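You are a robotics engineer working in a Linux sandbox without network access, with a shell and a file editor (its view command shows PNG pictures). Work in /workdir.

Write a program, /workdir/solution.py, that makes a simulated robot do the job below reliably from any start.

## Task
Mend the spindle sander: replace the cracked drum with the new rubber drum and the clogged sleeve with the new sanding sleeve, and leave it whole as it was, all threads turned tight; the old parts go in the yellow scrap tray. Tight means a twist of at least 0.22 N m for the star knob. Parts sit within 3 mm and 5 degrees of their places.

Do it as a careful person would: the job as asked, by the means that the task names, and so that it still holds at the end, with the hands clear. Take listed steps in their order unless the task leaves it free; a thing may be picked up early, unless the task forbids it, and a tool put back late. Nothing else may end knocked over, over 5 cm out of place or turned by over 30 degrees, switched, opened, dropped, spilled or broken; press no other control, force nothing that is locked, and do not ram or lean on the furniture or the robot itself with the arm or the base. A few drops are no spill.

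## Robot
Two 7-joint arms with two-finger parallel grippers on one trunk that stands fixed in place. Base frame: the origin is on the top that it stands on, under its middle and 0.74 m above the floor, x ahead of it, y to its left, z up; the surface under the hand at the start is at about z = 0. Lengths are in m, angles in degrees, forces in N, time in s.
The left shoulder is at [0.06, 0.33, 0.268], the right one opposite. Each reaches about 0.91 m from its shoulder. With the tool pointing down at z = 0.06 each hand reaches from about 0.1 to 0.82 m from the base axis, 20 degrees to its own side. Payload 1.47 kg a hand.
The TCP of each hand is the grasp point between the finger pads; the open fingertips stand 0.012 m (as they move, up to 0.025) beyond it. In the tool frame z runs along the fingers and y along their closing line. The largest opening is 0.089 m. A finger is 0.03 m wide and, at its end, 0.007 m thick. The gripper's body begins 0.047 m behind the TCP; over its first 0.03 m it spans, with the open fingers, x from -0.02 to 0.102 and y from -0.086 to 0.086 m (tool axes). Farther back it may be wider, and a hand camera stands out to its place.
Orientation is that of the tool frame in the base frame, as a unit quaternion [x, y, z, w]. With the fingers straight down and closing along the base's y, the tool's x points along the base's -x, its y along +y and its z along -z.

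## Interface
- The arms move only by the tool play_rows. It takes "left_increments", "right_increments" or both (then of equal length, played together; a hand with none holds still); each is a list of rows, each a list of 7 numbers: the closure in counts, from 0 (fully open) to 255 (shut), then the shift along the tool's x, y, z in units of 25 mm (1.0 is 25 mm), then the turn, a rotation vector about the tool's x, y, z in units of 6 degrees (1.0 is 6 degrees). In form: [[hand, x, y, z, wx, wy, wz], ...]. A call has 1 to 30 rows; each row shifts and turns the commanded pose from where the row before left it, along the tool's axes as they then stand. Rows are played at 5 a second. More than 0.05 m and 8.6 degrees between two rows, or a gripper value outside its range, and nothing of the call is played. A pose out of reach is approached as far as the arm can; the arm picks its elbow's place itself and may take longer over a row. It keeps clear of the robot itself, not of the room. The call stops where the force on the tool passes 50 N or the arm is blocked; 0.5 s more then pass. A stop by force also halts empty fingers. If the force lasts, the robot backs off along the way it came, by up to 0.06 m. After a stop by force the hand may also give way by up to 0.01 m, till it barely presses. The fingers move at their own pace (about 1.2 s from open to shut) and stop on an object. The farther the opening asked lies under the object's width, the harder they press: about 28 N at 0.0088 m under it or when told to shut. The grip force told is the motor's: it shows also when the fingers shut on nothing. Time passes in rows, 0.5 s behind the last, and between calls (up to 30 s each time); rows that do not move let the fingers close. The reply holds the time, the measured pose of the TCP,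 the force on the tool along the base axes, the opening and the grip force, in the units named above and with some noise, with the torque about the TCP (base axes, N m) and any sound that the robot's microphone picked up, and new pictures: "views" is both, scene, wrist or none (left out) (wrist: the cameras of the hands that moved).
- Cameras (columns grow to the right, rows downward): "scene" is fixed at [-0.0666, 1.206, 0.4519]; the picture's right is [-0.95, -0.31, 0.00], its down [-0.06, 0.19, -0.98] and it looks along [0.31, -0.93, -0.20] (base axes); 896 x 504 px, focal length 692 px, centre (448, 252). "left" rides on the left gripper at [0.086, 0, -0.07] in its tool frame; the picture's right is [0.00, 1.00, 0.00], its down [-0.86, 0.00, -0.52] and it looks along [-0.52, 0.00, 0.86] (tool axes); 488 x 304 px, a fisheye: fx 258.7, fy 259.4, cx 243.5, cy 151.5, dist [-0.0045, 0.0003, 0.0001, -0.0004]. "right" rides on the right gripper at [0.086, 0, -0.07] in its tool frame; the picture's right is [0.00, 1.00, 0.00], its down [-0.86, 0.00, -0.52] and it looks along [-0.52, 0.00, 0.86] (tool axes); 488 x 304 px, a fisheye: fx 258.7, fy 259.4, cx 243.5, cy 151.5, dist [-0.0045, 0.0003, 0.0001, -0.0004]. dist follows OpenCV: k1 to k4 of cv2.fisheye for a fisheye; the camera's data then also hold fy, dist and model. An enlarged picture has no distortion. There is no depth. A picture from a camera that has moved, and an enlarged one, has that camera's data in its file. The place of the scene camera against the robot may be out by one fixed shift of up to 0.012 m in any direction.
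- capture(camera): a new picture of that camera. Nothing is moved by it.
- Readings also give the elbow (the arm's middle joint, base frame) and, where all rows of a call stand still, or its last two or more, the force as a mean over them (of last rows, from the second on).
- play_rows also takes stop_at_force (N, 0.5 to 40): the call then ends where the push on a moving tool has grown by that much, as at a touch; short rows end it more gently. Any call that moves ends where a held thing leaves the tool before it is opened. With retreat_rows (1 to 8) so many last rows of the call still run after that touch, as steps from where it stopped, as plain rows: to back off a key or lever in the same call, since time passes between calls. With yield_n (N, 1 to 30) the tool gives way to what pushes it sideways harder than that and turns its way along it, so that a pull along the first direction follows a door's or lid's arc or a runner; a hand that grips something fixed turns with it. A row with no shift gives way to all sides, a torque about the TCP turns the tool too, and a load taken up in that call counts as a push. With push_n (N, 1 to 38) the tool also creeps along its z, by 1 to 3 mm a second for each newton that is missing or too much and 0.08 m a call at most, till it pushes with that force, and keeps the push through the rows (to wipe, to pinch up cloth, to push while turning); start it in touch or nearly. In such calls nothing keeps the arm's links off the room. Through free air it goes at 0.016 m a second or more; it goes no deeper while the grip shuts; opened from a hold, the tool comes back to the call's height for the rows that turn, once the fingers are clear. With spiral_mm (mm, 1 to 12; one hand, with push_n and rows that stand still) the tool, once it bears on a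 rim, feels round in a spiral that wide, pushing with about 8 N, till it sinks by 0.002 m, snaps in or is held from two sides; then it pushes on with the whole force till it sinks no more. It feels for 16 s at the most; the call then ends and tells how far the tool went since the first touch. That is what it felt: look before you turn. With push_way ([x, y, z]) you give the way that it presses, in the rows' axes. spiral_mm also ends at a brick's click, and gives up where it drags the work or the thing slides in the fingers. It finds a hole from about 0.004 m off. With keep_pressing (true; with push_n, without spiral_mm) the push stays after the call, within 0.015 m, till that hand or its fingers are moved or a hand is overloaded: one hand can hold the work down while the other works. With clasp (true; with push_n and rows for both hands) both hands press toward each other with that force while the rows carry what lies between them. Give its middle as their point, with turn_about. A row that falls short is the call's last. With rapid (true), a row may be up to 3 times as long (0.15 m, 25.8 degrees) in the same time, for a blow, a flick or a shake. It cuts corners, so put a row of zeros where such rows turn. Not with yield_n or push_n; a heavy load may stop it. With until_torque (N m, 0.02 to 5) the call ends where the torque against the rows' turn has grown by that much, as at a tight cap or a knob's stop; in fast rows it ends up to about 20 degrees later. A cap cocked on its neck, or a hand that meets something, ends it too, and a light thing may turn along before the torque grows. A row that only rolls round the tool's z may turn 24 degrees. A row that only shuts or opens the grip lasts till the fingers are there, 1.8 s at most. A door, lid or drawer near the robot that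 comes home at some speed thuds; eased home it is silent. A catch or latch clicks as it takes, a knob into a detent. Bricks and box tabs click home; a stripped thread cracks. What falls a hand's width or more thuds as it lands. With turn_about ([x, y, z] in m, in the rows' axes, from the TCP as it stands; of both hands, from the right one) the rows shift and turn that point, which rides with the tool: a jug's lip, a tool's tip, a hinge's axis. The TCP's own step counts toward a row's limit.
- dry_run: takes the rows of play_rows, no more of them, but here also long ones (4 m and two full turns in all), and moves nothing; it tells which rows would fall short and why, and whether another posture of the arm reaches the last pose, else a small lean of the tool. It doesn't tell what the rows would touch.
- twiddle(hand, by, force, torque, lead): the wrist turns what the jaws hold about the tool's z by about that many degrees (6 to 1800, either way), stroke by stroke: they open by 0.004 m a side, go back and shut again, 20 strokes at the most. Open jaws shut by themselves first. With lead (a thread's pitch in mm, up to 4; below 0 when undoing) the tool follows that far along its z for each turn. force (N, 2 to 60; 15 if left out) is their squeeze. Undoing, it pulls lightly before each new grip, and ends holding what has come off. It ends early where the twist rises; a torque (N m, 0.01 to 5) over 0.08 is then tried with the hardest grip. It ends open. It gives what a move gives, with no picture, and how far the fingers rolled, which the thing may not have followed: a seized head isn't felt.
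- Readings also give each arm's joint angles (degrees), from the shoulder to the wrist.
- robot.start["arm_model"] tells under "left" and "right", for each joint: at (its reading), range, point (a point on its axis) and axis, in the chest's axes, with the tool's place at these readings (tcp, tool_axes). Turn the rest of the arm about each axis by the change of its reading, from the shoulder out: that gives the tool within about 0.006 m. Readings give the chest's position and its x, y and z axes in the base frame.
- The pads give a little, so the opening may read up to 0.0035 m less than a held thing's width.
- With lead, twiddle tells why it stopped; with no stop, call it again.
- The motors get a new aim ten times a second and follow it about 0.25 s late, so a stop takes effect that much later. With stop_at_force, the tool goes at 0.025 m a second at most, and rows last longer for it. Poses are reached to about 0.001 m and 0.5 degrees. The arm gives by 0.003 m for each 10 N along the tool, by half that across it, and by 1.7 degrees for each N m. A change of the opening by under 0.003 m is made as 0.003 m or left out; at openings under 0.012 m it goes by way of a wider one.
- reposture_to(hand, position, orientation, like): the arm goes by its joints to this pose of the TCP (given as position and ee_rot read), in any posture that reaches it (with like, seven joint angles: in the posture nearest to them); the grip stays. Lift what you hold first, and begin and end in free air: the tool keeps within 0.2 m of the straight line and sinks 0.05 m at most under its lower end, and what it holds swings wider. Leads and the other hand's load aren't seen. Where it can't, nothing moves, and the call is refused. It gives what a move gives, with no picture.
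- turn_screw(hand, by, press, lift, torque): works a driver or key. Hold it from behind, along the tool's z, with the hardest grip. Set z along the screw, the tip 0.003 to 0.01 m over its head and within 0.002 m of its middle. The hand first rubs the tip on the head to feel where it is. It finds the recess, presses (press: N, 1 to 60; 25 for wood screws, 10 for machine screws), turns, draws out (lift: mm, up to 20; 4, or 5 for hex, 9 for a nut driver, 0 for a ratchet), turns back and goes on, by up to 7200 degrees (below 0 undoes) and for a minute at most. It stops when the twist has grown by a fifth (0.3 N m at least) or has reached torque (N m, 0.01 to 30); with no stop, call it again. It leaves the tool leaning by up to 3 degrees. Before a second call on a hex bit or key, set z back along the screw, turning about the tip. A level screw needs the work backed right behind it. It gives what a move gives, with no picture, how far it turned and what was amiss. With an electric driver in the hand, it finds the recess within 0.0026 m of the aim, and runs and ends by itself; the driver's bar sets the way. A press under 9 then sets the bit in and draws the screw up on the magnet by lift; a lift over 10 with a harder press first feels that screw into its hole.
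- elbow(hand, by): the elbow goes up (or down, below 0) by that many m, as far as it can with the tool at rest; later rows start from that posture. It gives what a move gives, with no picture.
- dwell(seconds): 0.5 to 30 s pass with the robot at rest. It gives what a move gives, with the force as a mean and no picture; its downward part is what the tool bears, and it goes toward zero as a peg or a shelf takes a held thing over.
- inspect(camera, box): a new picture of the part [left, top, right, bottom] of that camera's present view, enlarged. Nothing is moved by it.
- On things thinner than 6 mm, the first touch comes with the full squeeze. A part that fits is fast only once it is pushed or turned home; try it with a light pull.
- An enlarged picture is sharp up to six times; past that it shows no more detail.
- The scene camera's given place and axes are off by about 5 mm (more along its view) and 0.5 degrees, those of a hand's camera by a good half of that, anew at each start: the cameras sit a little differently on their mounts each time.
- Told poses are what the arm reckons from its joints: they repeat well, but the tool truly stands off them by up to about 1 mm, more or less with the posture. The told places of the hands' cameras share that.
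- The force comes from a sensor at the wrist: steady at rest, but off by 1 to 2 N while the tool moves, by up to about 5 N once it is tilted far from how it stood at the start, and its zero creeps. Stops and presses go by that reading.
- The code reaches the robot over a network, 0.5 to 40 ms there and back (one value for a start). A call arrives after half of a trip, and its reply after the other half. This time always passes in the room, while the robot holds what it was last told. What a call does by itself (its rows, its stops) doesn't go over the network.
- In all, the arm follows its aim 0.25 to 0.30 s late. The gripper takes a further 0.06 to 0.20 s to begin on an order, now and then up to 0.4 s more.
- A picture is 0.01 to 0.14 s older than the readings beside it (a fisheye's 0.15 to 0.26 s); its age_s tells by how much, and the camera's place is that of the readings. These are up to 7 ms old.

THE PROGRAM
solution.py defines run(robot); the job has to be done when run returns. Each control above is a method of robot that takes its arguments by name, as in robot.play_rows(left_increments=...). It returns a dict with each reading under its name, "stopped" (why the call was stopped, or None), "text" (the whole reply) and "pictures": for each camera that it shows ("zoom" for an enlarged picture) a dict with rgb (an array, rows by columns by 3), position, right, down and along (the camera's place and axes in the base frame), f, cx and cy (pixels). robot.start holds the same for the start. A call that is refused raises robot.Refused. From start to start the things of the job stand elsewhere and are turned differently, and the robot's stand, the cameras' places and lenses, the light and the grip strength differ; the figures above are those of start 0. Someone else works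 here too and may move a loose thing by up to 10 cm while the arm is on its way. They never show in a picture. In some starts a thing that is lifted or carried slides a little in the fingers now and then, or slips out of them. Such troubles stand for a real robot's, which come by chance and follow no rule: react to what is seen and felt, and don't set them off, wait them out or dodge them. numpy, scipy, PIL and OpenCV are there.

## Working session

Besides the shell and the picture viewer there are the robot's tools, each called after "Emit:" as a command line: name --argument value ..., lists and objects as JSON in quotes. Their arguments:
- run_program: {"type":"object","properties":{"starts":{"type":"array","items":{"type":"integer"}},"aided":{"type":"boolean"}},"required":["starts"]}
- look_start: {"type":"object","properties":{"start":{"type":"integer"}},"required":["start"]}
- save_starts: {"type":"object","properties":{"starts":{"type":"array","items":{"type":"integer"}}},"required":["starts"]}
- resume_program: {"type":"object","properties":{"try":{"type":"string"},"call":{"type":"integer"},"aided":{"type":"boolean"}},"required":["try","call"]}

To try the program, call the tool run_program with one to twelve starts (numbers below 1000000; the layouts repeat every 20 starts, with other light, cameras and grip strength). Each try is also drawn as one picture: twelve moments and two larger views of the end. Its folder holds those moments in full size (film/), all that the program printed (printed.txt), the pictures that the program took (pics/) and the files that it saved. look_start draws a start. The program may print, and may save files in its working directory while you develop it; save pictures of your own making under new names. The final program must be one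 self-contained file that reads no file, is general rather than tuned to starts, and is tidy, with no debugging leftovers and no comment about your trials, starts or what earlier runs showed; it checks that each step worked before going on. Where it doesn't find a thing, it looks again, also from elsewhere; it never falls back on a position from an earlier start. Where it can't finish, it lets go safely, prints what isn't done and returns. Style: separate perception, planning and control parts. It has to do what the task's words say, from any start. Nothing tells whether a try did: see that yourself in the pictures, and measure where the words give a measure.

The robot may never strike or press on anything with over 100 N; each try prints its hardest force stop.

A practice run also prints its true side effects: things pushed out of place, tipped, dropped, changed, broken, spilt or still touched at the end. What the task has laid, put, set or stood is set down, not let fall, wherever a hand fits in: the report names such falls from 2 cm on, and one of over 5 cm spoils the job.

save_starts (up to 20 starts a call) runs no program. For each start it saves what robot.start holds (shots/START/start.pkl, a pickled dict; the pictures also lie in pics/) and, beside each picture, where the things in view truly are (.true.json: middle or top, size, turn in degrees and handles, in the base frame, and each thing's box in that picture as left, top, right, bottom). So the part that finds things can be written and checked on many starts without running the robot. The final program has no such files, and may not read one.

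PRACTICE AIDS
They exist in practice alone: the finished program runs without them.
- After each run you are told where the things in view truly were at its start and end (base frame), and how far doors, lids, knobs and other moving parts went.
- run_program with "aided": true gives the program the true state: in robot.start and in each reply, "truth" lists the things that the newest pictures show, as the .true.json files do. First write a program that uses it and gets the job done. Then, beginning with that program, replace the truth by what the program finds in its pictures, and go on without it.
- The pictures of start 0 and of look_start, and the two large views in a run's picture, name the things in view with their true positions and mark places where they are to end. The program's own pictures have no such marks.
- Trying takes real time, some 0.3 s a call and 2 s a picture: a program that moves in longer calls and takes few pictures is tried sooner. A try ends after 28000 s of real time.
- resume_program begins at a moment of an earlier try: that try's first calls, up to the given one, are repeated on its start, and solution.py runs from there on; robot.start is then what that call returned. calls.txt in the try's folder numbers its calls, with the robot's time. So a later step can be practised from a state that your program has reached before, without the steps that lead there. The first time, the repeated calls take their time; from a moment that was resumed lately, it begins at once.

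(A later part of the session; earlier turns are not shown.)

```bash
cd /workdir; cat prog/b_see.py
```

```text
# ======================================================================================
# Perception
# ======================================================================================

SURE, CERTAIN = 0.4, 0.55  # matches from which a part counts as seen, and as seen beyond doubt


class View:
    """A picture of a hand camera, placed by the hand's pose and the camera's mount error."""

    def __init__(self, picture, tcp, rot, opening, mount):
        self.picture, self.tcp, self.rot, self.opening = picture, tcp, rot, opening
        self.rgb = np.asarray(picture["rgb"], np.float32)
        self.focal = np.array([picture["f"], picture.get("fy", picture["f"])])
        self.middle = np.array([picture["cx"], picture["cy"]])
        self._edges = {}
        self.remount(mount)
        self.free = self._clear_of_fingers()

    def remount(self, mount):
        """Apply a mount error: a shift and a small turn, both in the camera's own axes."""
        u, _, v = np.linalg.svd(np.array([self.picture[key] for key in ("right", "down", "along")]))
        self.eye = self.tcp + (CAMERA_AXES @ CAMERA_PLACE + mount[:3]) @ (u @ v)
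        self.axes = Rotation.from_rotvec(mount[3:]).as_matrix() @ u @ v

    def project(self, points):
        local = (points - self.eye) @ self.axes.T
        if "dist" in self.picture:
            off = np.hypot(local[..., 0], local[..., 1]) + 1e-9
            angle = np.arctan2(off, local[..., 2])
            scale = angle * np.polyval([*self.picture["dist"][::-1], 1.0], angle ** 2) / off
        else:
            scale = 1 / np.maximum(local[..., 2], 1e-4)
        return self.middle + self.focal * local[..., :2] * scale[..., None]

    def onto_level(self, pixels, z):
        """Where pixels of an enlarged picture meet a level plane."""
        rays = np.column_stack([(pixels - self.middle) / self.focal, np.ones(len(pixels))]) @ self.axes
        return self.eye + rays * ((z - self.eye[2]) / rays[:, 2])[:, None]

    def sample(self, image, points):
        """The image's values at the points; zero where they are out of the picture or behind a finger."""
        image = np.asarray(image, np.float32)
        return read_pixels(image * (self.free if image.ndim == 2 else self.free[..., None]), self.project(points))

    def shows(self, points):
        return read_pixels(self.free, self.project(points)) > 0.99

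    def _clear_of_fingers(self):
        free = np.ones(self.rgb.shape[:2], np.float32)
        gap, tip = self.opening / 2, fingertip(self.opening)
        for side in (1, -1):
            pad = grid_of([-0.016, 0.016], [side * (gap - 0.0012), side * (gap + 0.013)], [tip, -0.03])
            knuckle = grid_of([-0.02, 0.02], [side * (gap + 0.006), side * (gap + 0.04)], [tip - 0.04, -0.06])
            for block in (pad, knuckle):
                corners = np.clip(self.project(self.tcp + self.rot.apply(block)), -9000, 9000)
                cv2.fillConvexPoly(free, cv2.convexHull(corners.astype(np.int32)), 0.0)
        return free

    def edges(self, blur):
        """Per pixel: the tensor of the colour steps there, and whether the pixel counts."""
        if blur not in self._edges:
            soft = cv2.GaussianBlur(np.sqrt(self.rgb + 4), (0, 0), blur)
            across, down = (cv2.Sobel(soft, -1, *order) * blur * 0.31 for order in ((1, 0), (0, 1)))
            tensor = [(a * b).sum(-1) for a, b in ((across, across), (across, down), (down, down))]
            self._edges[blur] = np.dstack(tensor + [self.free])
        return self._edges[blur]

    def tones(self):
        """Per pixel: the log ratios red to green and green to blue, and the brightness."""
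        soft = cv2.GaussianBlur(self.rgb, (0, 0), 0.8) + 4
        return np.log(soft[..., 0] / soft[..., 1]), np.log(soft[..., 1] / soft[..., 2]), soft[..., 1]

    def coloured(self, colour):
        """The mask of the pixels that have the named colour."""
        redness, warmth, light = self.tones()
        neutral = redness + warmth < 0.3
        return {
            "red": redness > 0.5,
            "yellow": (warmth > 0.52) & (redness < 0.42) & (light > 35),
            "black": (redness < 0.4) & ((light < 34) | (neutral & (light < 72))),
            "grey": (neutral | (light < 40)) & (light > 22) & (light < 125),
            "steel": (redness + warmth < 0.4) & (light > 50),
            "tan": (warmth > 0.13) & (warmth < 0.52) & (redness < 0.3) & (light > 45),
            "table": neutral & (light > 60),
        }[colour]


def read_pixels(image, pixels):
    """Interpolated values of an image at any array of pixels; zero outside the image."""
    flat = np.clip(pixels.reshape(-1, 2), -9, 9000).astype(np.float32)
    padded = np.concatenate([flat, np.zeros((1024 - len(flat) % 1024, 2), np.float32)]).reshape(-1, 1024, 2)
    values = cv2.remap(image, padded, None, cv2.INTER_LINEAR)
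    return values.reshape(-1, *image.shape[2:])[:len(flat)].reshape(*pixels.shape[:-1], *image.shape[2:])


def circle(radius, height, count):
    angle = (np.arange(count) + 0.5) * 2 * np.pi / count
    radius = radius(angle) if callable(radius) else radius
    return np.column_stack([radius * np.cos(angle), radius * np.sin(angle), np.full(count, height)])


def lobe_radius(angle):
    """The star knob's head seen from above, with a lobe's tip at angle zero."""
    return 0.01915 + 0.0024 * np.cos(6 * angle)


def outline(part, eyes, density):
    """Edge points of a part, their directions and whether they show, for eyes in the part's frame."""
    loops = [circle(radius, height, int(density * (0.4 + 27 * radius))) for radius, height in part.rims]
    if part.lobed:
        loops += [circle(lobe_radius, height, 2 * density) for height in (0.0123, -0.0001)]
    points = [np.broadcast_to(loop, (len(eyes), *loop.shape)) for loop in loops]
    ways = [np.roll(loop, -1, 1) - np.roll(loop, 1, 1) for loop in points]
    toward, off = np.arctan2(eyes[:, 1], eyes[:, 0]), np.hypot(eyes[:, 0], eyes[:, 1])
    if part.reversible:
        radius, heights = part.radius, np.linspace(-0.85, 0.85, density // 3) * part.half
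        for side in (1, -1):
            angle = (toward + side * np.arccos(radius / np.maximum(off, radius)))[:, None]
            points.append(np.stack(np.broadcast_arrays(radius * np.cos(angle), radius * np.sin(angle), heights), -1))
            ways.append(np.broadcast_to(UP * 0.003, points[-1].shape))
    points, ways = np.concatenate(points, 1), np.concatenate(ways, 1)
    return points, ways, ~hidden(part, points, eyes[:, None] - points)


def hidden(part, points, sights):
    """Whether the sight lines from the points pass through the part itself."""
    nearest = -(points[..., :2] * sights[..., :2]).sum(-1) / ((sights[..., :2] ** 2).sum(-1) + 1e-12)
    climb = np.where(np.abs(sights[..., 2]) < 1e-9, 1e-9, sights[..., 2])
    result = np.zeros(points.shape[:-1], bool)
    for radius, low, high in part.barrels:
        radius = radius - (0.0025 if part.lobed else 0.0008)
        a, b = (low + 0.0008 - points[..., 2]) / climb, (high - 0.0008 - points[..., 2]) / climb
        first, last = np.maximum(np.minimum(a, b), 0), np.maximum(a, b)
        inmost = points[..., :2] + sights[..., :2] * np.clip(nearest, first, np.maximum(first, last))[..., None]
        result |= (last > first) & ((inmost ** 2).sum(-1) < radius ** 2)
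    return result


def match(view, part, centres, frames, blur, density=36):
    """For each pose, how well the part's edges lie on edges of the picture, from 0 to 1."""
    points, ways, showing = outline(part, np.linalg.solve(frames, (view.eye - centres)[..., None])[..., 0], density)
    turned = frames.transpose(0, 2, 1)
    points = points @ turned + centres[:, None]
    pixels = view.project(points)
    along = view.project(points + 0.1 * ways @ turned) - pixels
    along /= np.linalg.norm(along, axis=-1, keepdims=True) + 1e-9
    xx, xy, yy, free = np.moveaxis(read_pixels(view.edges(blur), pixels), -1, 0)
    lengthwise = xx * along[..., 0] ** 2 + 2 * xy * along[..., 0] * along[..., 1] + yy * along[..., 1] ** 2
    step = np.sqrt(np.maximum(xx + yy - lengthwise, 0)) - np.sqrt(np.maximum(lengthwise, 0))
    step = np.maximum(step, 0)
    weight = showing * free
    return (weight * step / (step + 0.9)).sum(1) / np.maximum(weight.sum(1), 0.7 * showing.sum(1))


def climb_to_best(score, size, rounds=12):
    """The best trial of an evolving population that starts as standard normal numbers.

    score(trials, spread) rates the trials; spread tells how far the good ones still lie apart.
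    """
    random = np.random.default_rng(0)
    trials, spread = random.standard_normal((300 * size, size)), 1.0
    for _ in range(rounds):
        scores = score(trials, spread)
        order = np.argsort(-scores)[:24]
        elite = trials[order]
        scatter = elite - elite.mean(0)
        spread = np.sqrt((scatter ** 2).mean())
        parents = elite[(random.random(176) ** 2 * len(elite)).astype(int)]
        steps = random.standard_normal((176, len(elite))) @ scatter * 0.8 / np.sqrt(len(elite))
        trials = np.vstack([elite, parents + steps])
    return elite[0], scores[order[0]]


def refine(view, part, pose, shifts, turns=()):
    """Fit a part's pose to a picture, free along the shifts and about the turns (rotation vectors).

    Their lengths tell how far off the given pose may be. Returns the pose and its match.
    """
    shifts, turns = np.reshape(shifts, (-1, 3)), np.radians(np.reshape(turns, (-1, 3)))
    pixels_off = view.focal[0] * np.linalg.norm(shifts, axis=1).max() / np.linalg.norm(pose.centre - view.eye)
    finest = 0.8 if "dist" in view.picture else 1.5

    def poses(trials):
        frames = Rotation.from_rotvec(trials[:, len(shifts):] @ turns).as_matrix() @ pose.frame
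        return pose.centre + trials[:, :len(shifts)] @ shifts, frames

    def score(trials, spread):
        blur = finest * 2 ** int(np.clip(np.log2(spread * pixels_off / finest / 2 + 1e-9), 0, 2))
        return match(view, part, *poses(trials), blur)

    centres, frames = poses(climb_to_best(score, len(shifts) + len(turns))[0][None])
    return Pose(centres[0], frames[0]), match(view, part, centres, frames, finest)[0]


def colour_share(view, part, pose):
    """The share of the part's showing surface that has the part's colour."""
    radius, low, high = part.barrels[-1]
    if part.reversible:
        skin = np.vstack([circle(radius, height, 36) for height in np.linspace(low, high, 8)[1:-1]])
        outward = skin * [1, 1, 0]
    else:
        skin = np.vstack([circle(0.55 * radius * k, height, 18) for height in (low, high) for k in (1.0, 1.4)])
        outward = np.repeat([-UP, UP], 36, axis=0)
    points = pose.centre + skin @ pose.frame.T
    sights = view.eye - points
    facing = ((outward @ pose.frame.T) * sights).sum(1) / np.linalg.norm(outward, axis=1) / np.linalg.norm(sights, axis=1)
    counted = (facing > 0.4 * facing.max()) & view.shows(points)
    return view.sample(view.coloured(part.colour), points[counted]).sum() / max(counted.sum(), 1)


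def refine_resting(view, part, pose, off):
    """Fit a part that rests on a level surface and may be about `off` from the given place."""
    standing = abs(pose.frame[2, 2]) > 0.98
    turns = [] if standing and not part.lobed else [8 * UP]
    return refine(view, part, pose, off * np.eye(3)[:2], turns)


def refine_on_spindle(view, part, pose, calibrated):
    """Fit a part that is on the spindle, at about the given height."""
    play = 0.0004 if calibrated else 0.003
    return refine(view, part, pose, np.diag([play, play, 0.002]), [20 * UP] if part.lobed else [])


def refine_held(view, part, pose):
    """Fit a part between the pads: it can slide along them and swivel, but not leave their middle."""
    x, y, z = view.rot.as_matrix().T
    loss = max(0.0, 1 - view.opening / part.width) if part.soft else 0.0
    squash = np.eye(3) - loss * np.outer(y, y) + 0.2 * loss * np.outer(x, x)
    start = Pose(pose.centre, squash @ pose.frame)
    roll = [2 * pose.frame[:, 2]] if part.lobed else []
    fitted, quality = refine(view, part, start, [0.0015 * x, 0.0004 * y], roll)
    slid, slid_quality = refine(view, part, start, [0.005 * x, 0.005 * z, 0.0004 * y], [6 * y] + roll)
    if slid_quality > quality + 0.06 or np.linalg.norm(fitted.centre - pose.centre) > 0.002:
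        fitted, quality = slid, slid_quality
    u, _, v = np.linalg.svd(fitted.frame)
    return Pose(fitted.centre, u @ v), quality


def resting_frames(part, fallen):
    """The ways in which a part rests on a level surface: as it stands in the sander, or fallen."""
    rolls = range(0, 60, 15) if part.lobed else [0]
    if not fallen:
        angles = [(roll, 0, 0) for roll in rolls]
    elif part.reversible:
        angles = [(yaw, 90, 0) for yaw in range(0, 180, 15)]
    else:
        angles = [(roll, 180, 0) for roll in rolls]
        if part.lobed:
            angles += [(yaw, tilt, 30) for yaw in range(0, 360, 15) for tilt in (52, 90)]
    return Rotation.from_euler("ZYZ", angles, degrees=True).as_matrix()


def suggest_poses(view, part, supports, fallen):
    """The likeliest resting poses of a part in a wide picture, best first.

    supports: points of the surfaces that it may rest on.
    """
    window = int(view.focal[0] * 2 * part.radius / np.linalg.norm(supports - view.eye, axis=1).min()) + 1
    share = cv2.blur(view.coloured(part.colour).astype(np.float32), (window, window))
    supports = supports[view.sample(share, supports + part.half * UP) > 0.05]
    found = []
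    for frame in resting_frames(part, fallen):
        centres = supports + depth_below_centre(part, frame) * UP
        for batch in np.array_split(centres, len(centres) // 4000 + 1):
            if len(batch):
                scores = match(view, part, batch, np.broadcast_to(frame, (len(batch), 3, 3)), 0.8 * (1 + (window > 40)), 18)
                found += [(scores[i], Pose(batch[i], frame)) for i in np.argsort(-scores)[:25]]
    distinct = []
    for _, pose in sorted(found, key=lambda item: -item[0]):
        if len(distinct) < 12 and not any(np.linalg.norm(pose.centre - other.centre) < 0.012 and
                                          abs(pose.frame[:, 2] @ other.frame[:, 2]) > 0.8 for other in distinct):
            distinct.append(pose)
    fits = [refine_resting(view, part, pose, 0.002) for pose in distinct]
    fits = [(pose, quality) for pose, quality in fits if quality > 0.3 and colour_share(view, part, pose) > 0.35]
    return sorted(fits, key=lambda fit: -fit[1])


def suggest_on_spindle(view, part, spindle):
    """The likeliest pose of a part on the spindle, at its seat or above, as a list of one or none."""
    heights = np.arange(part.seat, STUD_TOP_Z + part.half + 0.002, 0.002)
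    poses = [Pose(at(spindle, z), frame) for z in heights for frame in resting_frames(part, False)]
    scores = match(view, part, *map(np.array, zip(*poses)), 0.8)
    pose = poses[scores.argmax()]
    return [(pose, scores.max())] if scores.max() > 0.25 and colour_share(view, part, pose) > 0.35 else []


def level_grid(step, z):
    """Points of a level plane over the work area, as an array of x by y by 3."""
    xs, ys = (np.arange(low, high, step) for low, high in WORK_AREA)
    return grid_of(xs, ys, [z]).reshape(len(xs), len(ys), 3)


def find_ring(views):
    """The middle of the red ring on the sander's grey table, or None."""
    step = 0.003
    points = level_grid(step, TABLE_Z)
    radius = np.hypot(*np.mgrid[-24:25, -24:25]) * step

    def share(layer, inner, outer):
        band = ((radius >= inner) & (radius < outer)).astype(np.float32)
        return cv2.filter2D(layer, -1, band / band.sum(), borderType=cv2.BORDER_CONSTANT)

    votes = np.zeros(points.shape[:2])
    for view in views:
        red, grey = (view.sample(view.coloured(colour), points) for colour in ("red", "table"))
        likeness = (share(red, 0.027, 0.04) - share(red, 0, 0.016)) * share(grey, 0.047, 0.07)
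        votes += np.where(likeness > 0.2, likeness, 0)
    best = np.unravel_index(votes.argmax(), votes.shape)
    return points[best][:2] if votes[best] > 0.4 else None


def ring_edge(view, middle):
    """Pixels on the outer edge of the red ring, in an enlarged picture."""
    radii = RING_RADIUS + np.arange(-0.012, 0.012, 0.0001)
    spokes = at(middle, TABLE_Z) + circle(1.0, 0.0, 120)[:, None] * radii[:, None]
    soft = cv2.GaussianBlur(view.rgb, (0, 0), 1.0)
    tint, red = view.sample(soft[..., 0] - soft[..., 1], spokes), view.sample(view.coloured("red"), spokes)
    grey = view.sample(view.coloured("table"), spokes)
    fall = np.maximum(-np.gradient(tint, axis=1), 0) ** 2
    pixels = []
    for k, j in enumerate((tint[:, :-8] - tint[:, 8:]).argmax(1) + 4):
        if 15 <= j < len(radii) - 15 and red[k, j - 15] > 0.9 and grey[k, j + 15] > 0.9:
            near = slice(j - 10, j + 11)
            pixels.append(np.average(view.project(spokes[k, near]), 0, fall[k, near] + 1e-9))
    return np.reshape(pixels, (-1, 2))


def ring_middle(view, guess):
    """The ring's middle from one enlarged picture, or None if too little of it shows."""
    edge = ring_edge(view, guess)
    if len(edge) < 45:
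        return None
    points = view.onto_level(edge, TABLE_Z)
    return least_squares(lambda middle: (apart(points, middle) - RING_RADIUS) / 0.0003, guess, x_scale=1e-3,
                         loss="soft_l1").x


def calibrate_on_ring(views, middle):
    """From pictures of the ring with the hand turned, find the camera's mount error and the ring's middle.

    Returns them with the scatter of the ring's edge about its circle, or None if the ring hardly shows.
    """
    edges = [ring_edge(view, middle) for view in views]
    if min(len(edge) for edge in edges) < 35:
        return None
    usual = np.array([0.0025, 0.0025, 0.005] + [np.radians(0.3)] * 3)

    def misses(guess):
        for view in views:
            view.remount(guess[:6])
        return np.concatenate([apart(view.onto_level(edge, TABLE_Z), guess[6:]) - RING_RADIUS
                               for view, edge in zip(views, edges)])

    fit = least_squares(lambda guess: np.r_[misses(guess) / 0.001, guess[:6] / usual], np.r_[np.zeros(6), middle],
                        x_scale=1e-3, loss="soft_l1")
    return fit.x[:6], fit.x[6:], np.median(np.abs(misses(fit.x)))


def fit_box(views, colour, z, guess, off, turn):
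    """Fit a level rectangle of one colour at height z. Returns it and its match."""
    along = np.linspace(-0.85, 0.85, 12)
    sides = [(np.array(normal), np.abs(normal[::-1])) for normal in ((1, 0), (-1, 0), (0, 1), (0, -1))]
    inside, outside = (np.array([(normal + k * way) * guess.half + normal * sign * gap for normal, way in sides
                                 for k in along for gap in (0.002, 0.006, 0.014)]) for sign in (-1, 1))
    masks = [view.coloured(colour).astype(np.float32) for view in views]

    def score(trials, _):
        angle = np.radians(guess.yaw + turn * trials[:, 2:])
        centres, total, counted = guess.centre + off * trials[:, :2], 0.0, 0.0
        for band, sign in ((inside, 1), (outside, -1)):
            x = centres[:, :1] + np.cos(angle) * band[:, 0] - np.sin(angle) * band[:, 1]
            y = centres[:, 1:] + np.sin(angle) * band[:, 0] + np.cos(angle) * band[:, 1]
            points = np.stack([x, y, np.full_like(x, z)], -1)
            for view, mask in zip(views, masks):
                total = total + sign * view.sample(mask, points).mean(1)
        return total

    best, quality = climb_to_best(score, 3)
    return Box(guess.centre + off * best[:2], guess.yaw + turn * best[2], guess.half), quality


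def find_table(views, spindle):
    return fit_box(views, "table", TABLE_Z, Box(spindle, 0.0, TABLE_HALF), 0.008, 50.0)[0]


def find_tray(views):
    """The rim of the yellow tray, or None."""
    step = 0.004
    points = level_grid(step, TRAY_RIM_Z)
    yellow = sum(view.sample(view.coloured("yellow"), points) for view in views)
    share = cv2.blur(yellow, (int(0.13 / step),) * 2)
    best = np.unravel_index(share.argmax(), share.shape)
    if share[best] < 0.4:
        return None
    tray, quality = fit_box(views, "yellow", TRAY_RIM_Z, Box(points[best][:2], 0.0, TRAY_HALF), 0.015, 50.0)
    return tray if quality > 0.4 else None


def bench_mask(view):
    """The pixels that show the bare brown bench."""
    redness, warmth, light = view.tones()
    brown = (redness > 0.1) & (redness < 0.4) & (warmth > 0.12) & (warmth < 0.48) & (light > 25)
    if brown.mean() < 0.03:
        return np.zeros(brown.shape, np.float32)
    usual = [np.median(layer[brown]) for layer in (redness, warmth, light)]
    bench = (np.abs(redness - usual[0]) < 0.1) & (np.abs(warmth - usual[1]) < 0.13) & (light > 0.3 * usual[2])
    return cv2.erode(cv2.medianBlur(bench.astype(np.uint8), 3), np.ones((3, 3), np.uint8)).astype(np.float32)


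class Relief:
    """How high things may stand over each place: whatever is seen in front of bare bench is free."""

    STEP, LEVELS = 0.01, np.arange(0.0, 0.31, 0.02)

    def __init__(self):
        self.points = level_grid(self.STEP, 0.0)
        self.heights = np.full(self.points.shape[:2], self.LEVELS[-1], np.float32)

    def carve(self, view):
        mask = bench_mask(view)
        for z in self.LEVELS[self.LEVELS < view.eye[2] - 0.03]:
            free = view.sample(mask, self.points + z * UP) > 0.9
            self.heights[free] = np.minimum(self.heights[free], z)

    def height(self, points):
        cells = np.rint((points[..., :2] - self.points[0, 0, :2]) / self.STEP).astype(int)
        cells = np.clip(cells, 0, np.array(self.heights.shape) - 1)
        return self.heights[cells[..., 0], cells[..., 1]]
```

```bash
cd /workdir; cat prog/c_plan.py; cat prog/d_ctl.py
```

```text
# ======================================================================================
# Planning
# ======================================================================================

Held = namedtuple("Held", "part pose")  # the pose is in the tool frame
Stance = namedtuple("Stance", "tcp rot")

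SPARE = 0.02  # kept under the hand and its load on the way
MAX_TWIST = 135.0  # of the wrist, either way from its middle


def downward(yaw, lean=0.0):
    """The tool pointing down with its fingers level; a positive lean raises the camera's side."""
    return spin(yaw) * Rotation.from_euler("y", 180.0 + lean, degrees=True)


def yaw_of(rot):
    return bearing_of(rot.apply([0, 1, 0])) - 90.0


def lean_of(rot):
    x, _, z = rot.as_matrix()[2]
    return np.degrees(np.arctan2(x, -z))


def easy_yaw(side, place):
    """The tool's yaw at which the wrist is in the middle of its range."""
    return bearing_of(np.asarray(place)[:2] - ARM_BASES[side]) + 180.0


def twist_of(side, stance):
    return wrap(yaw_of(stance.rot) - easy_yaw(side, stance.tcp))


def into_tool(pose, stance):
    return Pose(stance.rot.inv().apply(pose.centre - stance.tcp), stance.rot.inv().as_matrix() @ pose.frame)


def out_of_tool(pose, stance):
    return Pose(stance.tcp + stance.rot.apply(pose.centre), stance.rot.as_matrix() @ pose.frame)


def righting_lean(held):
    """The tool's lean at which the held part stands as it does in the sander."""
    axis = held.pose.frame[:, 2]
    if held.part.reversible and axis[2] > 0:
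        axis = -axis
    return np.degrees(np.arctan2(axis[0], -axis[2]))


def stance_over(held, rot, place, foot_z):
    """The stance that has the held part over a place, with its lowest point at a height."""
    depth = depth_below_centre(held.part, rot.as_matrix() @ held.pose.frame)
    return Stance(at(place, foot_z + depth) - rot.apply(held.pose.centre), rot)


def raised(stance, by):
    return Stance(stance.tcp + by * UP, stance.rot)


def grasp_width(part, pose):
    """The washer is taken by its hub, unless that lies underneath."""
    return 2 * part.radius if tilt_of(part, pose) > 120 else part.width


def open_width(part, pose):
    return grasp_width(part, pose) + 0.022


def aligned(rot, part, pose):
    """The tool turned a little, so that the pads meet two pairs of lobes or the sides of a lying part."""
    if 25 < tilt_of(part, pose) < 155:
        return spin(wrap(bearing_of(pose.frame[:, 2]) - yaw_of(rot), 180)) * rot
    return spin(wrap(bearing_of(pose.frame[:, 0]) - yaw_of(rot), 60)) * rot if part.lobed else rot


def finger_points(opening):
    gap, tip = opening / 2, fingertip(opening)
    rows = [(gap, tip), (gap + 0.009, tip), (gap + 0.018, tip - 0.025), (gap + 0.035, tip - 0.05)]
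    return np.array([(x, side * y, z) for x in (-0.016, 0, 0.016) for side in (1, -1) for y, z in rows])


BODY_POINTS = np.vstack([grid_of(np.linspace(-0.025, 0.11, 10), np.linspace(-0.088, 0.088, 13), [-0.047]),
                         grid_of([0.0, 0.06, 0.12], [-0.09, 0.0, 0.09], [-0.1])] +
                        [circle(0.06, -back, 10) for back in (0.1, 0.17, 0.24, 0.31)])


class Scene:
    """What is known of the workplace."""

    def __init__(self):
        self.relief = Relief()
        self.spindle = self.table = self.tray = None
        self.poses = {}  # of the parts that are at rest and whose place is known

    def on_spindle(self, pose):
        return apart(pose.centre, self.spindle) < 0.008 and pose.centre[2] > TABLE_Z + 0.025

    def in_tray(self, pose):
        return within(self.tray, pose.centre, -0.015) and pose.centre[2] < TRAY_RIM_Z + 0.005

    def is_seated(self, part, pose):
        return (apart(pose.centre, self.spindle) < 0.0025 and abs(pose.centre[2] - part.seat) < 0.002
                and tilt_of(part, pose) < 4)

    def floor(self, points):
        """The height of the surface that a part would rest on."""
        return np.where(within(self.table, points), TABLE_Z, np.where(within(self.tray, points), TRAY_FLOOR_Z, 0.0))

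    def supports(self, step):
        points = level_grid(step, 0.0).reshape(-1, 3)
        points[:, 2] = self.floor(points)
        return points[apart(points, self.spindle) > 0.015]

    def skyline(self, points, ignoring=None):
        """The height of whatever stands at the points, leaving out one part."""
        height = self.relief.height(points)
        if ignoring in self.poses:
            height = np.where(apart(points, self.poses[ignoring].centre) < 0.06, 0.0, height)
        for box, top in ((self.table, TABLE_Z), (self.tray, TRAY_RIM_Z)):
            height = np.where(within(box, points, 0.04), np.minimum(height, top), height)
        height = np.where(within(self.tray, points, 0.005), TRAY_RIM_Z, height)
        height = np.where(within(self.tray, points, -0.012), TRAY_FLOOR_Z, height)
        height = np.where(within(self.table, points, 0.008), TABLE_Z, height)
        height = np.where(apart(points, self.spindle) < 0.016, STUD_TOP_Z, height)
        for part, pose in self.poses.items():
            if part is not ignoring:
                spread = part.radius if tilt_of(part, pose) < 10 else np.hypot(part.radius, part.half)
                top = pose.centre[2] + depth_below_centre(part, -pose.frame)
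                height = np.where(apart(points, pose.centre) < spread + 0.008, np.maximum(height, top), height)
        return height

    def room_under(self, stance, tool_points, ignoring=None):
        points = stance.tcp + stance.rot.apply(tool_points)
        return (points[:, 2] - self.skyline(points, ignoring)).min()

    def clearance(self, stance, opening, ignoring=None):
        """The room that a stance leaves; fingertips are allowed right down to the surface."""
        return min(self.room_under(stance, BODY_POINTS, ignoring),
                   self.room_under(stance, finger_points(opening), ignoring) + SPARE, SPARE)

    def route(self, side, start, goal, opening, held=None):
        """Stances that lead up, round the arm's base, as low as is safe, and down to the goal."""
        points = [BODY_POINTS, finger_points(opening)]
        if held:
            rims = np.vstack([circle(radius * k, height, 12) for radius, *ends in held.part.barrels
                              for height in ends for k in (0.3, 1.0)])
            points.append(held.pose.centre + rims @ held.pose.frame.T)
        base = ARM_BASES[side]
        ends = np.array([[apart(s.tcp, base), bearing_of(s.tcp[:2] - base), twist_of(side, s), lean_of(s.rot)]
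                         for s in (start, goal)])
        way = []
        for radius, bearing, twist, lean in np.linspace(*ends, 61):
            tcp = at(base, 0.0) + spin(bearing).apply([radius, 0, 0])
            way.append(Stance(tcp, downward(bearing + 180.0 + twist, lean)))
        needed = SPARE - min(self.room_under(stance, np.vstack(points)) for stance in way)
        height = max(needed, goal.tcp[2])
        legs = int(np.clip(np.ceil(abs(ends[1, 1] - ends[0, 1]) / 25), 1, 6))
        heights = np.linspace(max(height, start.tcp[2]), height, legs + 1)
        return [raised(stance, z) for stance, z in zip(way[::60 // legs], heights)] + [goal]

    def ranked(self, side, options, opening, ignoring=None):
        """The stances that leave room, best first. options: (stance, extra cost)."""
        rated = []
        for stance, cost in options:
            twist = abs(twist_of(side, stance))
            room = self.clearance(stance, opening, ignoring) if twist < MAX_TWIST else -1.0
            if room > 0:
                rated.append((cost + twist / 40 + abs(lean_of(stance.rot)) / 4 + 500 * (SPARE - room), stance))
        return [stance for _, stance in sorted(rated, key=lambda item: item[0])]

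    def grasp(self, part, pose, rot):
        """The stance in which a tool so turned takes the part."""
        if tilt_of(part, pose) < 25 and abs(lean_of(rot)) < 25:
            return Stance(pose.centre + part.reach * UP, rot)
        _, low, high = max(part.barrels)
        middle = pose.centre + pose.frame[:, 2] * (low + high) / 2
        corners = rot.apply([[x, 0, fingertip(grasp_width(part, pose))] for x in (-0.015, 0.015)])
        sunk = self.floor(pose.centre) + 0.002 - middle[2] - corners[:, 2].min()
        way = rot.apply([0, 0, 1])
        return Stance(middle + way * max(sunk, 0.0) / way[2], rot)

    def grasps(self, side, part):
        """Stances to take a part in. One that has fallen is taken so that the wrist can right it."""
        pose, options = self.poses[part], []
        tilt, axis = tilt_of(part, pose), pose.frame[:, 2]
        if 25 < tilt < 155:
            yaws = bearing_of(axis) + np.array([0, 180])
        elif part.lobed:
            yaws = bearing_of(pose.frame[:, 0]) + np.arange(0, 360, 60)
        else:
            yaws = easy_yaw(side, pose.centre) + np.arange(0, 360, 15)
        leans = range(-30, 61, 10) if tilt > 25 else (0, -10, -20) if part.reversible else (0, -8)
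        for yaw in yaws:
            for lean in leans:
                stance = self.grasp(part, pose, downward(yaw, lean))
                later = abs(righting_lean(Held(part, into_tool(pose, stance))))
                options.append((stance, max(later - 25, 0) / 2))
        return self.ranked(side, options, open_width(part, pose), part)

    def set_downs(self, side, held, box, floor_z):
        """Stances that stand the held part on a free spot of a box, as upright as the wrist allows."""
        margin = held.part.radius + (0.008 if box is self.table else 0.022)
        local = grid_of(*(np.linspace(margin - half, half - margin, 5) for half in box.half), [0.0])
        lean, options = np.clip(righting_lean(held), -55, 60), []
        for spot in box.centre + spin(box.yaw).apply(local)[:, :2]:
            others = [apart(spot, pose.centre) for pose in self.poses.values()] + [apart(spot, self.spindle)]
            if min(others) > 0.062:
                cost = 30 * max(0.1 - min(others), 0) + 40 * max(0.27 - apart(spot, ARM_BASES[side]), 0)
                for yaw in easy_yaw(side, spot) + np.arange(0, 360, 30):
                    options.append((stance_over(held, downward(yaw, lean), spot, floor_z), cost))
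        return self.ranked(side, options, held.part.width + 0.018)

    def fittings(self, side, held):
        """Stances that hold the part upright just over the stud."""
        rots = [downward(easy_yaw(side, self.spindle) + twist, righting_lean(held)) for twist in (0, 30, -30, 60, -60)]
        return [stance_over(held, rot, self.spindle, STUD_TOP_Z + 0.008) for rot in rots]


def parking(side):
    """Where an idle hand waits, out of the other's way."""
    tcp = at(ARM_BASES[side] + [0.205, 0.26 if side == "left" else -0.26], 0.42)
    return Stance(tcp, downward(easy_yaw(side, tcp)))


def lookouts(side):
    """Stances from which a hand's camera sees its half of the bench."""
    sign = 1 if side == "left" else -1
    posts = [((0.37, 0.10), 180), ((0.30, 0.12), 60), ((0.38, 0.36), 180), ((0.28, 0.45), 100), ((0.25, 0.0), 170)]
    return [Stance(np.array([x, sign * y, 0.43]), downward(sign * yaw)) for (x, y), yaw in posts]


# ======================================================================================
# Control
# ======================================================================================

class Hand:
    """One arm with its gripper and camera."""

    def __init__(self, robot, side):
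        self.robot, self.side = robot, side
        self.mount = np.zeros(6)  # the camera's mount error
        self.spindle = None  # the spindle's place by this arm's own reckoning, once it is calibrated
        self.held = None
        self._read(robot.start)
        self.aim = self.stance  # the commanded stance, from which rows go on
        self.asked = min(self.opening, FULL_OPENING)

    def _read(self, reply):
        def reading(name):
            return reply[self.side + "_" + name]

        self.stance = Stance(np.array(reading("position")), Rotation.from_quat(reading("ee_rot")))
        self.opening, self.squeeze, self.moment = reading("opening"), reading("grasp_force"), np.array(reading("moment"))
        return reply

    def _row(self, shift=(0, 0, 0), turn=(0, 0, 0)):
        closure = np.clip(255 * (1 - self.asked / FULL_OPENING), 0, 255)
        return [float(value) for value in (closure, *np.divide(shift, 0.025), *np.divide(turn, 6))]

    def _rows(self, stances, step, turn):
        """Rows from the present aim through the stances. The wrist never goes round by the back."""
        rows, start = [], self.aim
        for end in stances:
            swing = (twist_of(self.side, end) - twist_of(self.side, start)
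                     + wrap(easy_yaw(self.side, end.tcp) - easy_yaw(self.side, start.tcp)))
            rest = (start.rot.inv() * spin(-swing) * end.rot).as_rotvec(degrees=True)
            count = int(np.ceil(max(np.linalg.norm(end.tcp - start.tcp) / step,
                                    (abs(swing) + np.linalg.norm(rest)) / turn, 1e-6)))
            before = start.rot
            for k in range(1, count + 1):
                after = spin(swing * k / count) * start.rot * Rotation.from_rotvec(rest * k / count, degrees=True)
                rows.append(self._row(before.inv().apply(end.tcp - start.tcp) / count,
                                      (before.inv() * after).as_rotvec(degrees=True)))
                before = after
            start = end
        return rows

    def _play(self, rows, **options):
        """Play rows. Returns whether they ran to their end."""
        for first in range(0, len(rows), 30):
            reply = self._read(self.robot.play_rows(**{self.side + "_increments": rows[first:first + 30]}, **options))
            if reply["stopped"] or any("out of reach" in key for key in reply):
                self.aim = self.stance
                return False
        return True

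    def reaches(self, stances):
        rows = self._rows(stances, 0.25, 70)
        return "every row is in reach" in self.robot.dry_run(**{self.side + "_increments": rows[:30]})

    def move(self, *stances, step=0.03):
        """Move through free air and come to rest."""
        rows = self._rows(stances, step, 8) + [self._row()] * 2
        self.aim = stances[-1]
        if not self._play(rows):
            raise Trouble("the %s hand was stopped on its way" % self.side)

    def ease(self, stance, force, step=0.004):
        """Move slowly and stop at a touch. Returns whether the hand got there."""
        rows = self._rows([stance], step, 8)
        self.aim = stance
        return self._play(rows, stop_at_force=force)

    def feel_in(self, force):
        """Press down and feel round in a small spiral for the way in."""
        way = [float(value) for value in self.aim.rot.inv().apply(-UP)]
        self._play([self._row()] * 5, push_n=force, spiral_mm=4, push_way=way)
        self.aim = self.stance

    def roll(self, degrees, **options):
        """Turn an upright tool about its own axis; positive is clockwise from above."""
        count = int(np.ceil(abs(degrees) / 24))
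        self.aim = Stance(self.aim.tcp, self.aim.rot * spin(degrees))
        return self._play([self._row(turn=(0, 0, degrees / count))] * count, **options)

    def tighten(self, torque):
        """Screw on what is between the fingers. Returns whether the torque was reached."""
        reply = self._read(self.robot.twiddle(hand=self.side, by=720, force=30, torque=torque, lead=THREAD_PITCH * 1000))
        self.aim, self.asked = self.stance, self.opening
        return "torque asked for" in (reply["stopped"] or "")

    def grip(self, width):
        self.asked = min(width, FULL_OPENING)
        self._play([self._row()])

    def grips(self, width):
        """Whether the fingers press on something about that wide."""
        return self.squeeze > 3 and abs(self.opening - width) < 0.005

    def swing_to(self, stance):
        """Go by the joints, high over the bench, into an easy posture."""
        if self.stance.tcp[2] < 0.37:
            self.move(Stance(at(self.aim.tcp, 0.38), self.aim.rot))
        sign = 1 if self.side == "right" else -1
        like = [sign * wrap(easy_yaw(self.side, stance.tcp) - 180), -15, 0, 110, 0, 85, -sign * twist_of(self.side, stance)]
        reply = self._read(self.robot.reposture_to(hand=self.side, position=stance.tcp.tolist(),
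                                                   orientation=stance.rot.as_quat().tolist(),
                                                   like=[float(angle) for angle in like]))
        self.aim = self.stance if reply["stopped"] else stance
        self.move(stance)

    def _view(self, picture):
        return View(picture, self.stance.tcp, self.stance.rot, self.opening, self.mount)

    def first_view(self):
        return self._view(self.robot.start["pictures"][self.side])

    def look(self):
        return self._view(self.robot.capture(camera=self.side)["pictures"][self.side])

    def zoom(self, centres, radius):
        """An enlarged picture of what lies within a radius of the given points."""
        right, down, along = self.stance.rot.apply(CAMERA_AXES)
        wide = self._view(dict(self.robot.start["pictures"][self.side], right=right, down=down, along=along))
        pixels = wide.project(np.reshape(centres, (-1, 1, 3)) + radius * np.array([right, -right, down, -down]))
        low, high = pixels.min((0, 1)), pixels.max((0, 1))
        size = np.array(wide.rgb.shape[1::-1])
        side = int(np.clip((high - low).max(), 60, size.min()))
        corner = np.clip((low + high - side) / 2, 0, size - side).astype(int).tolist()
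        box = corner + [value + side for value in corner]
        return self._view(self.robot.inspect(camera=self.side, box=box)["pictures"]["zoom"])
```

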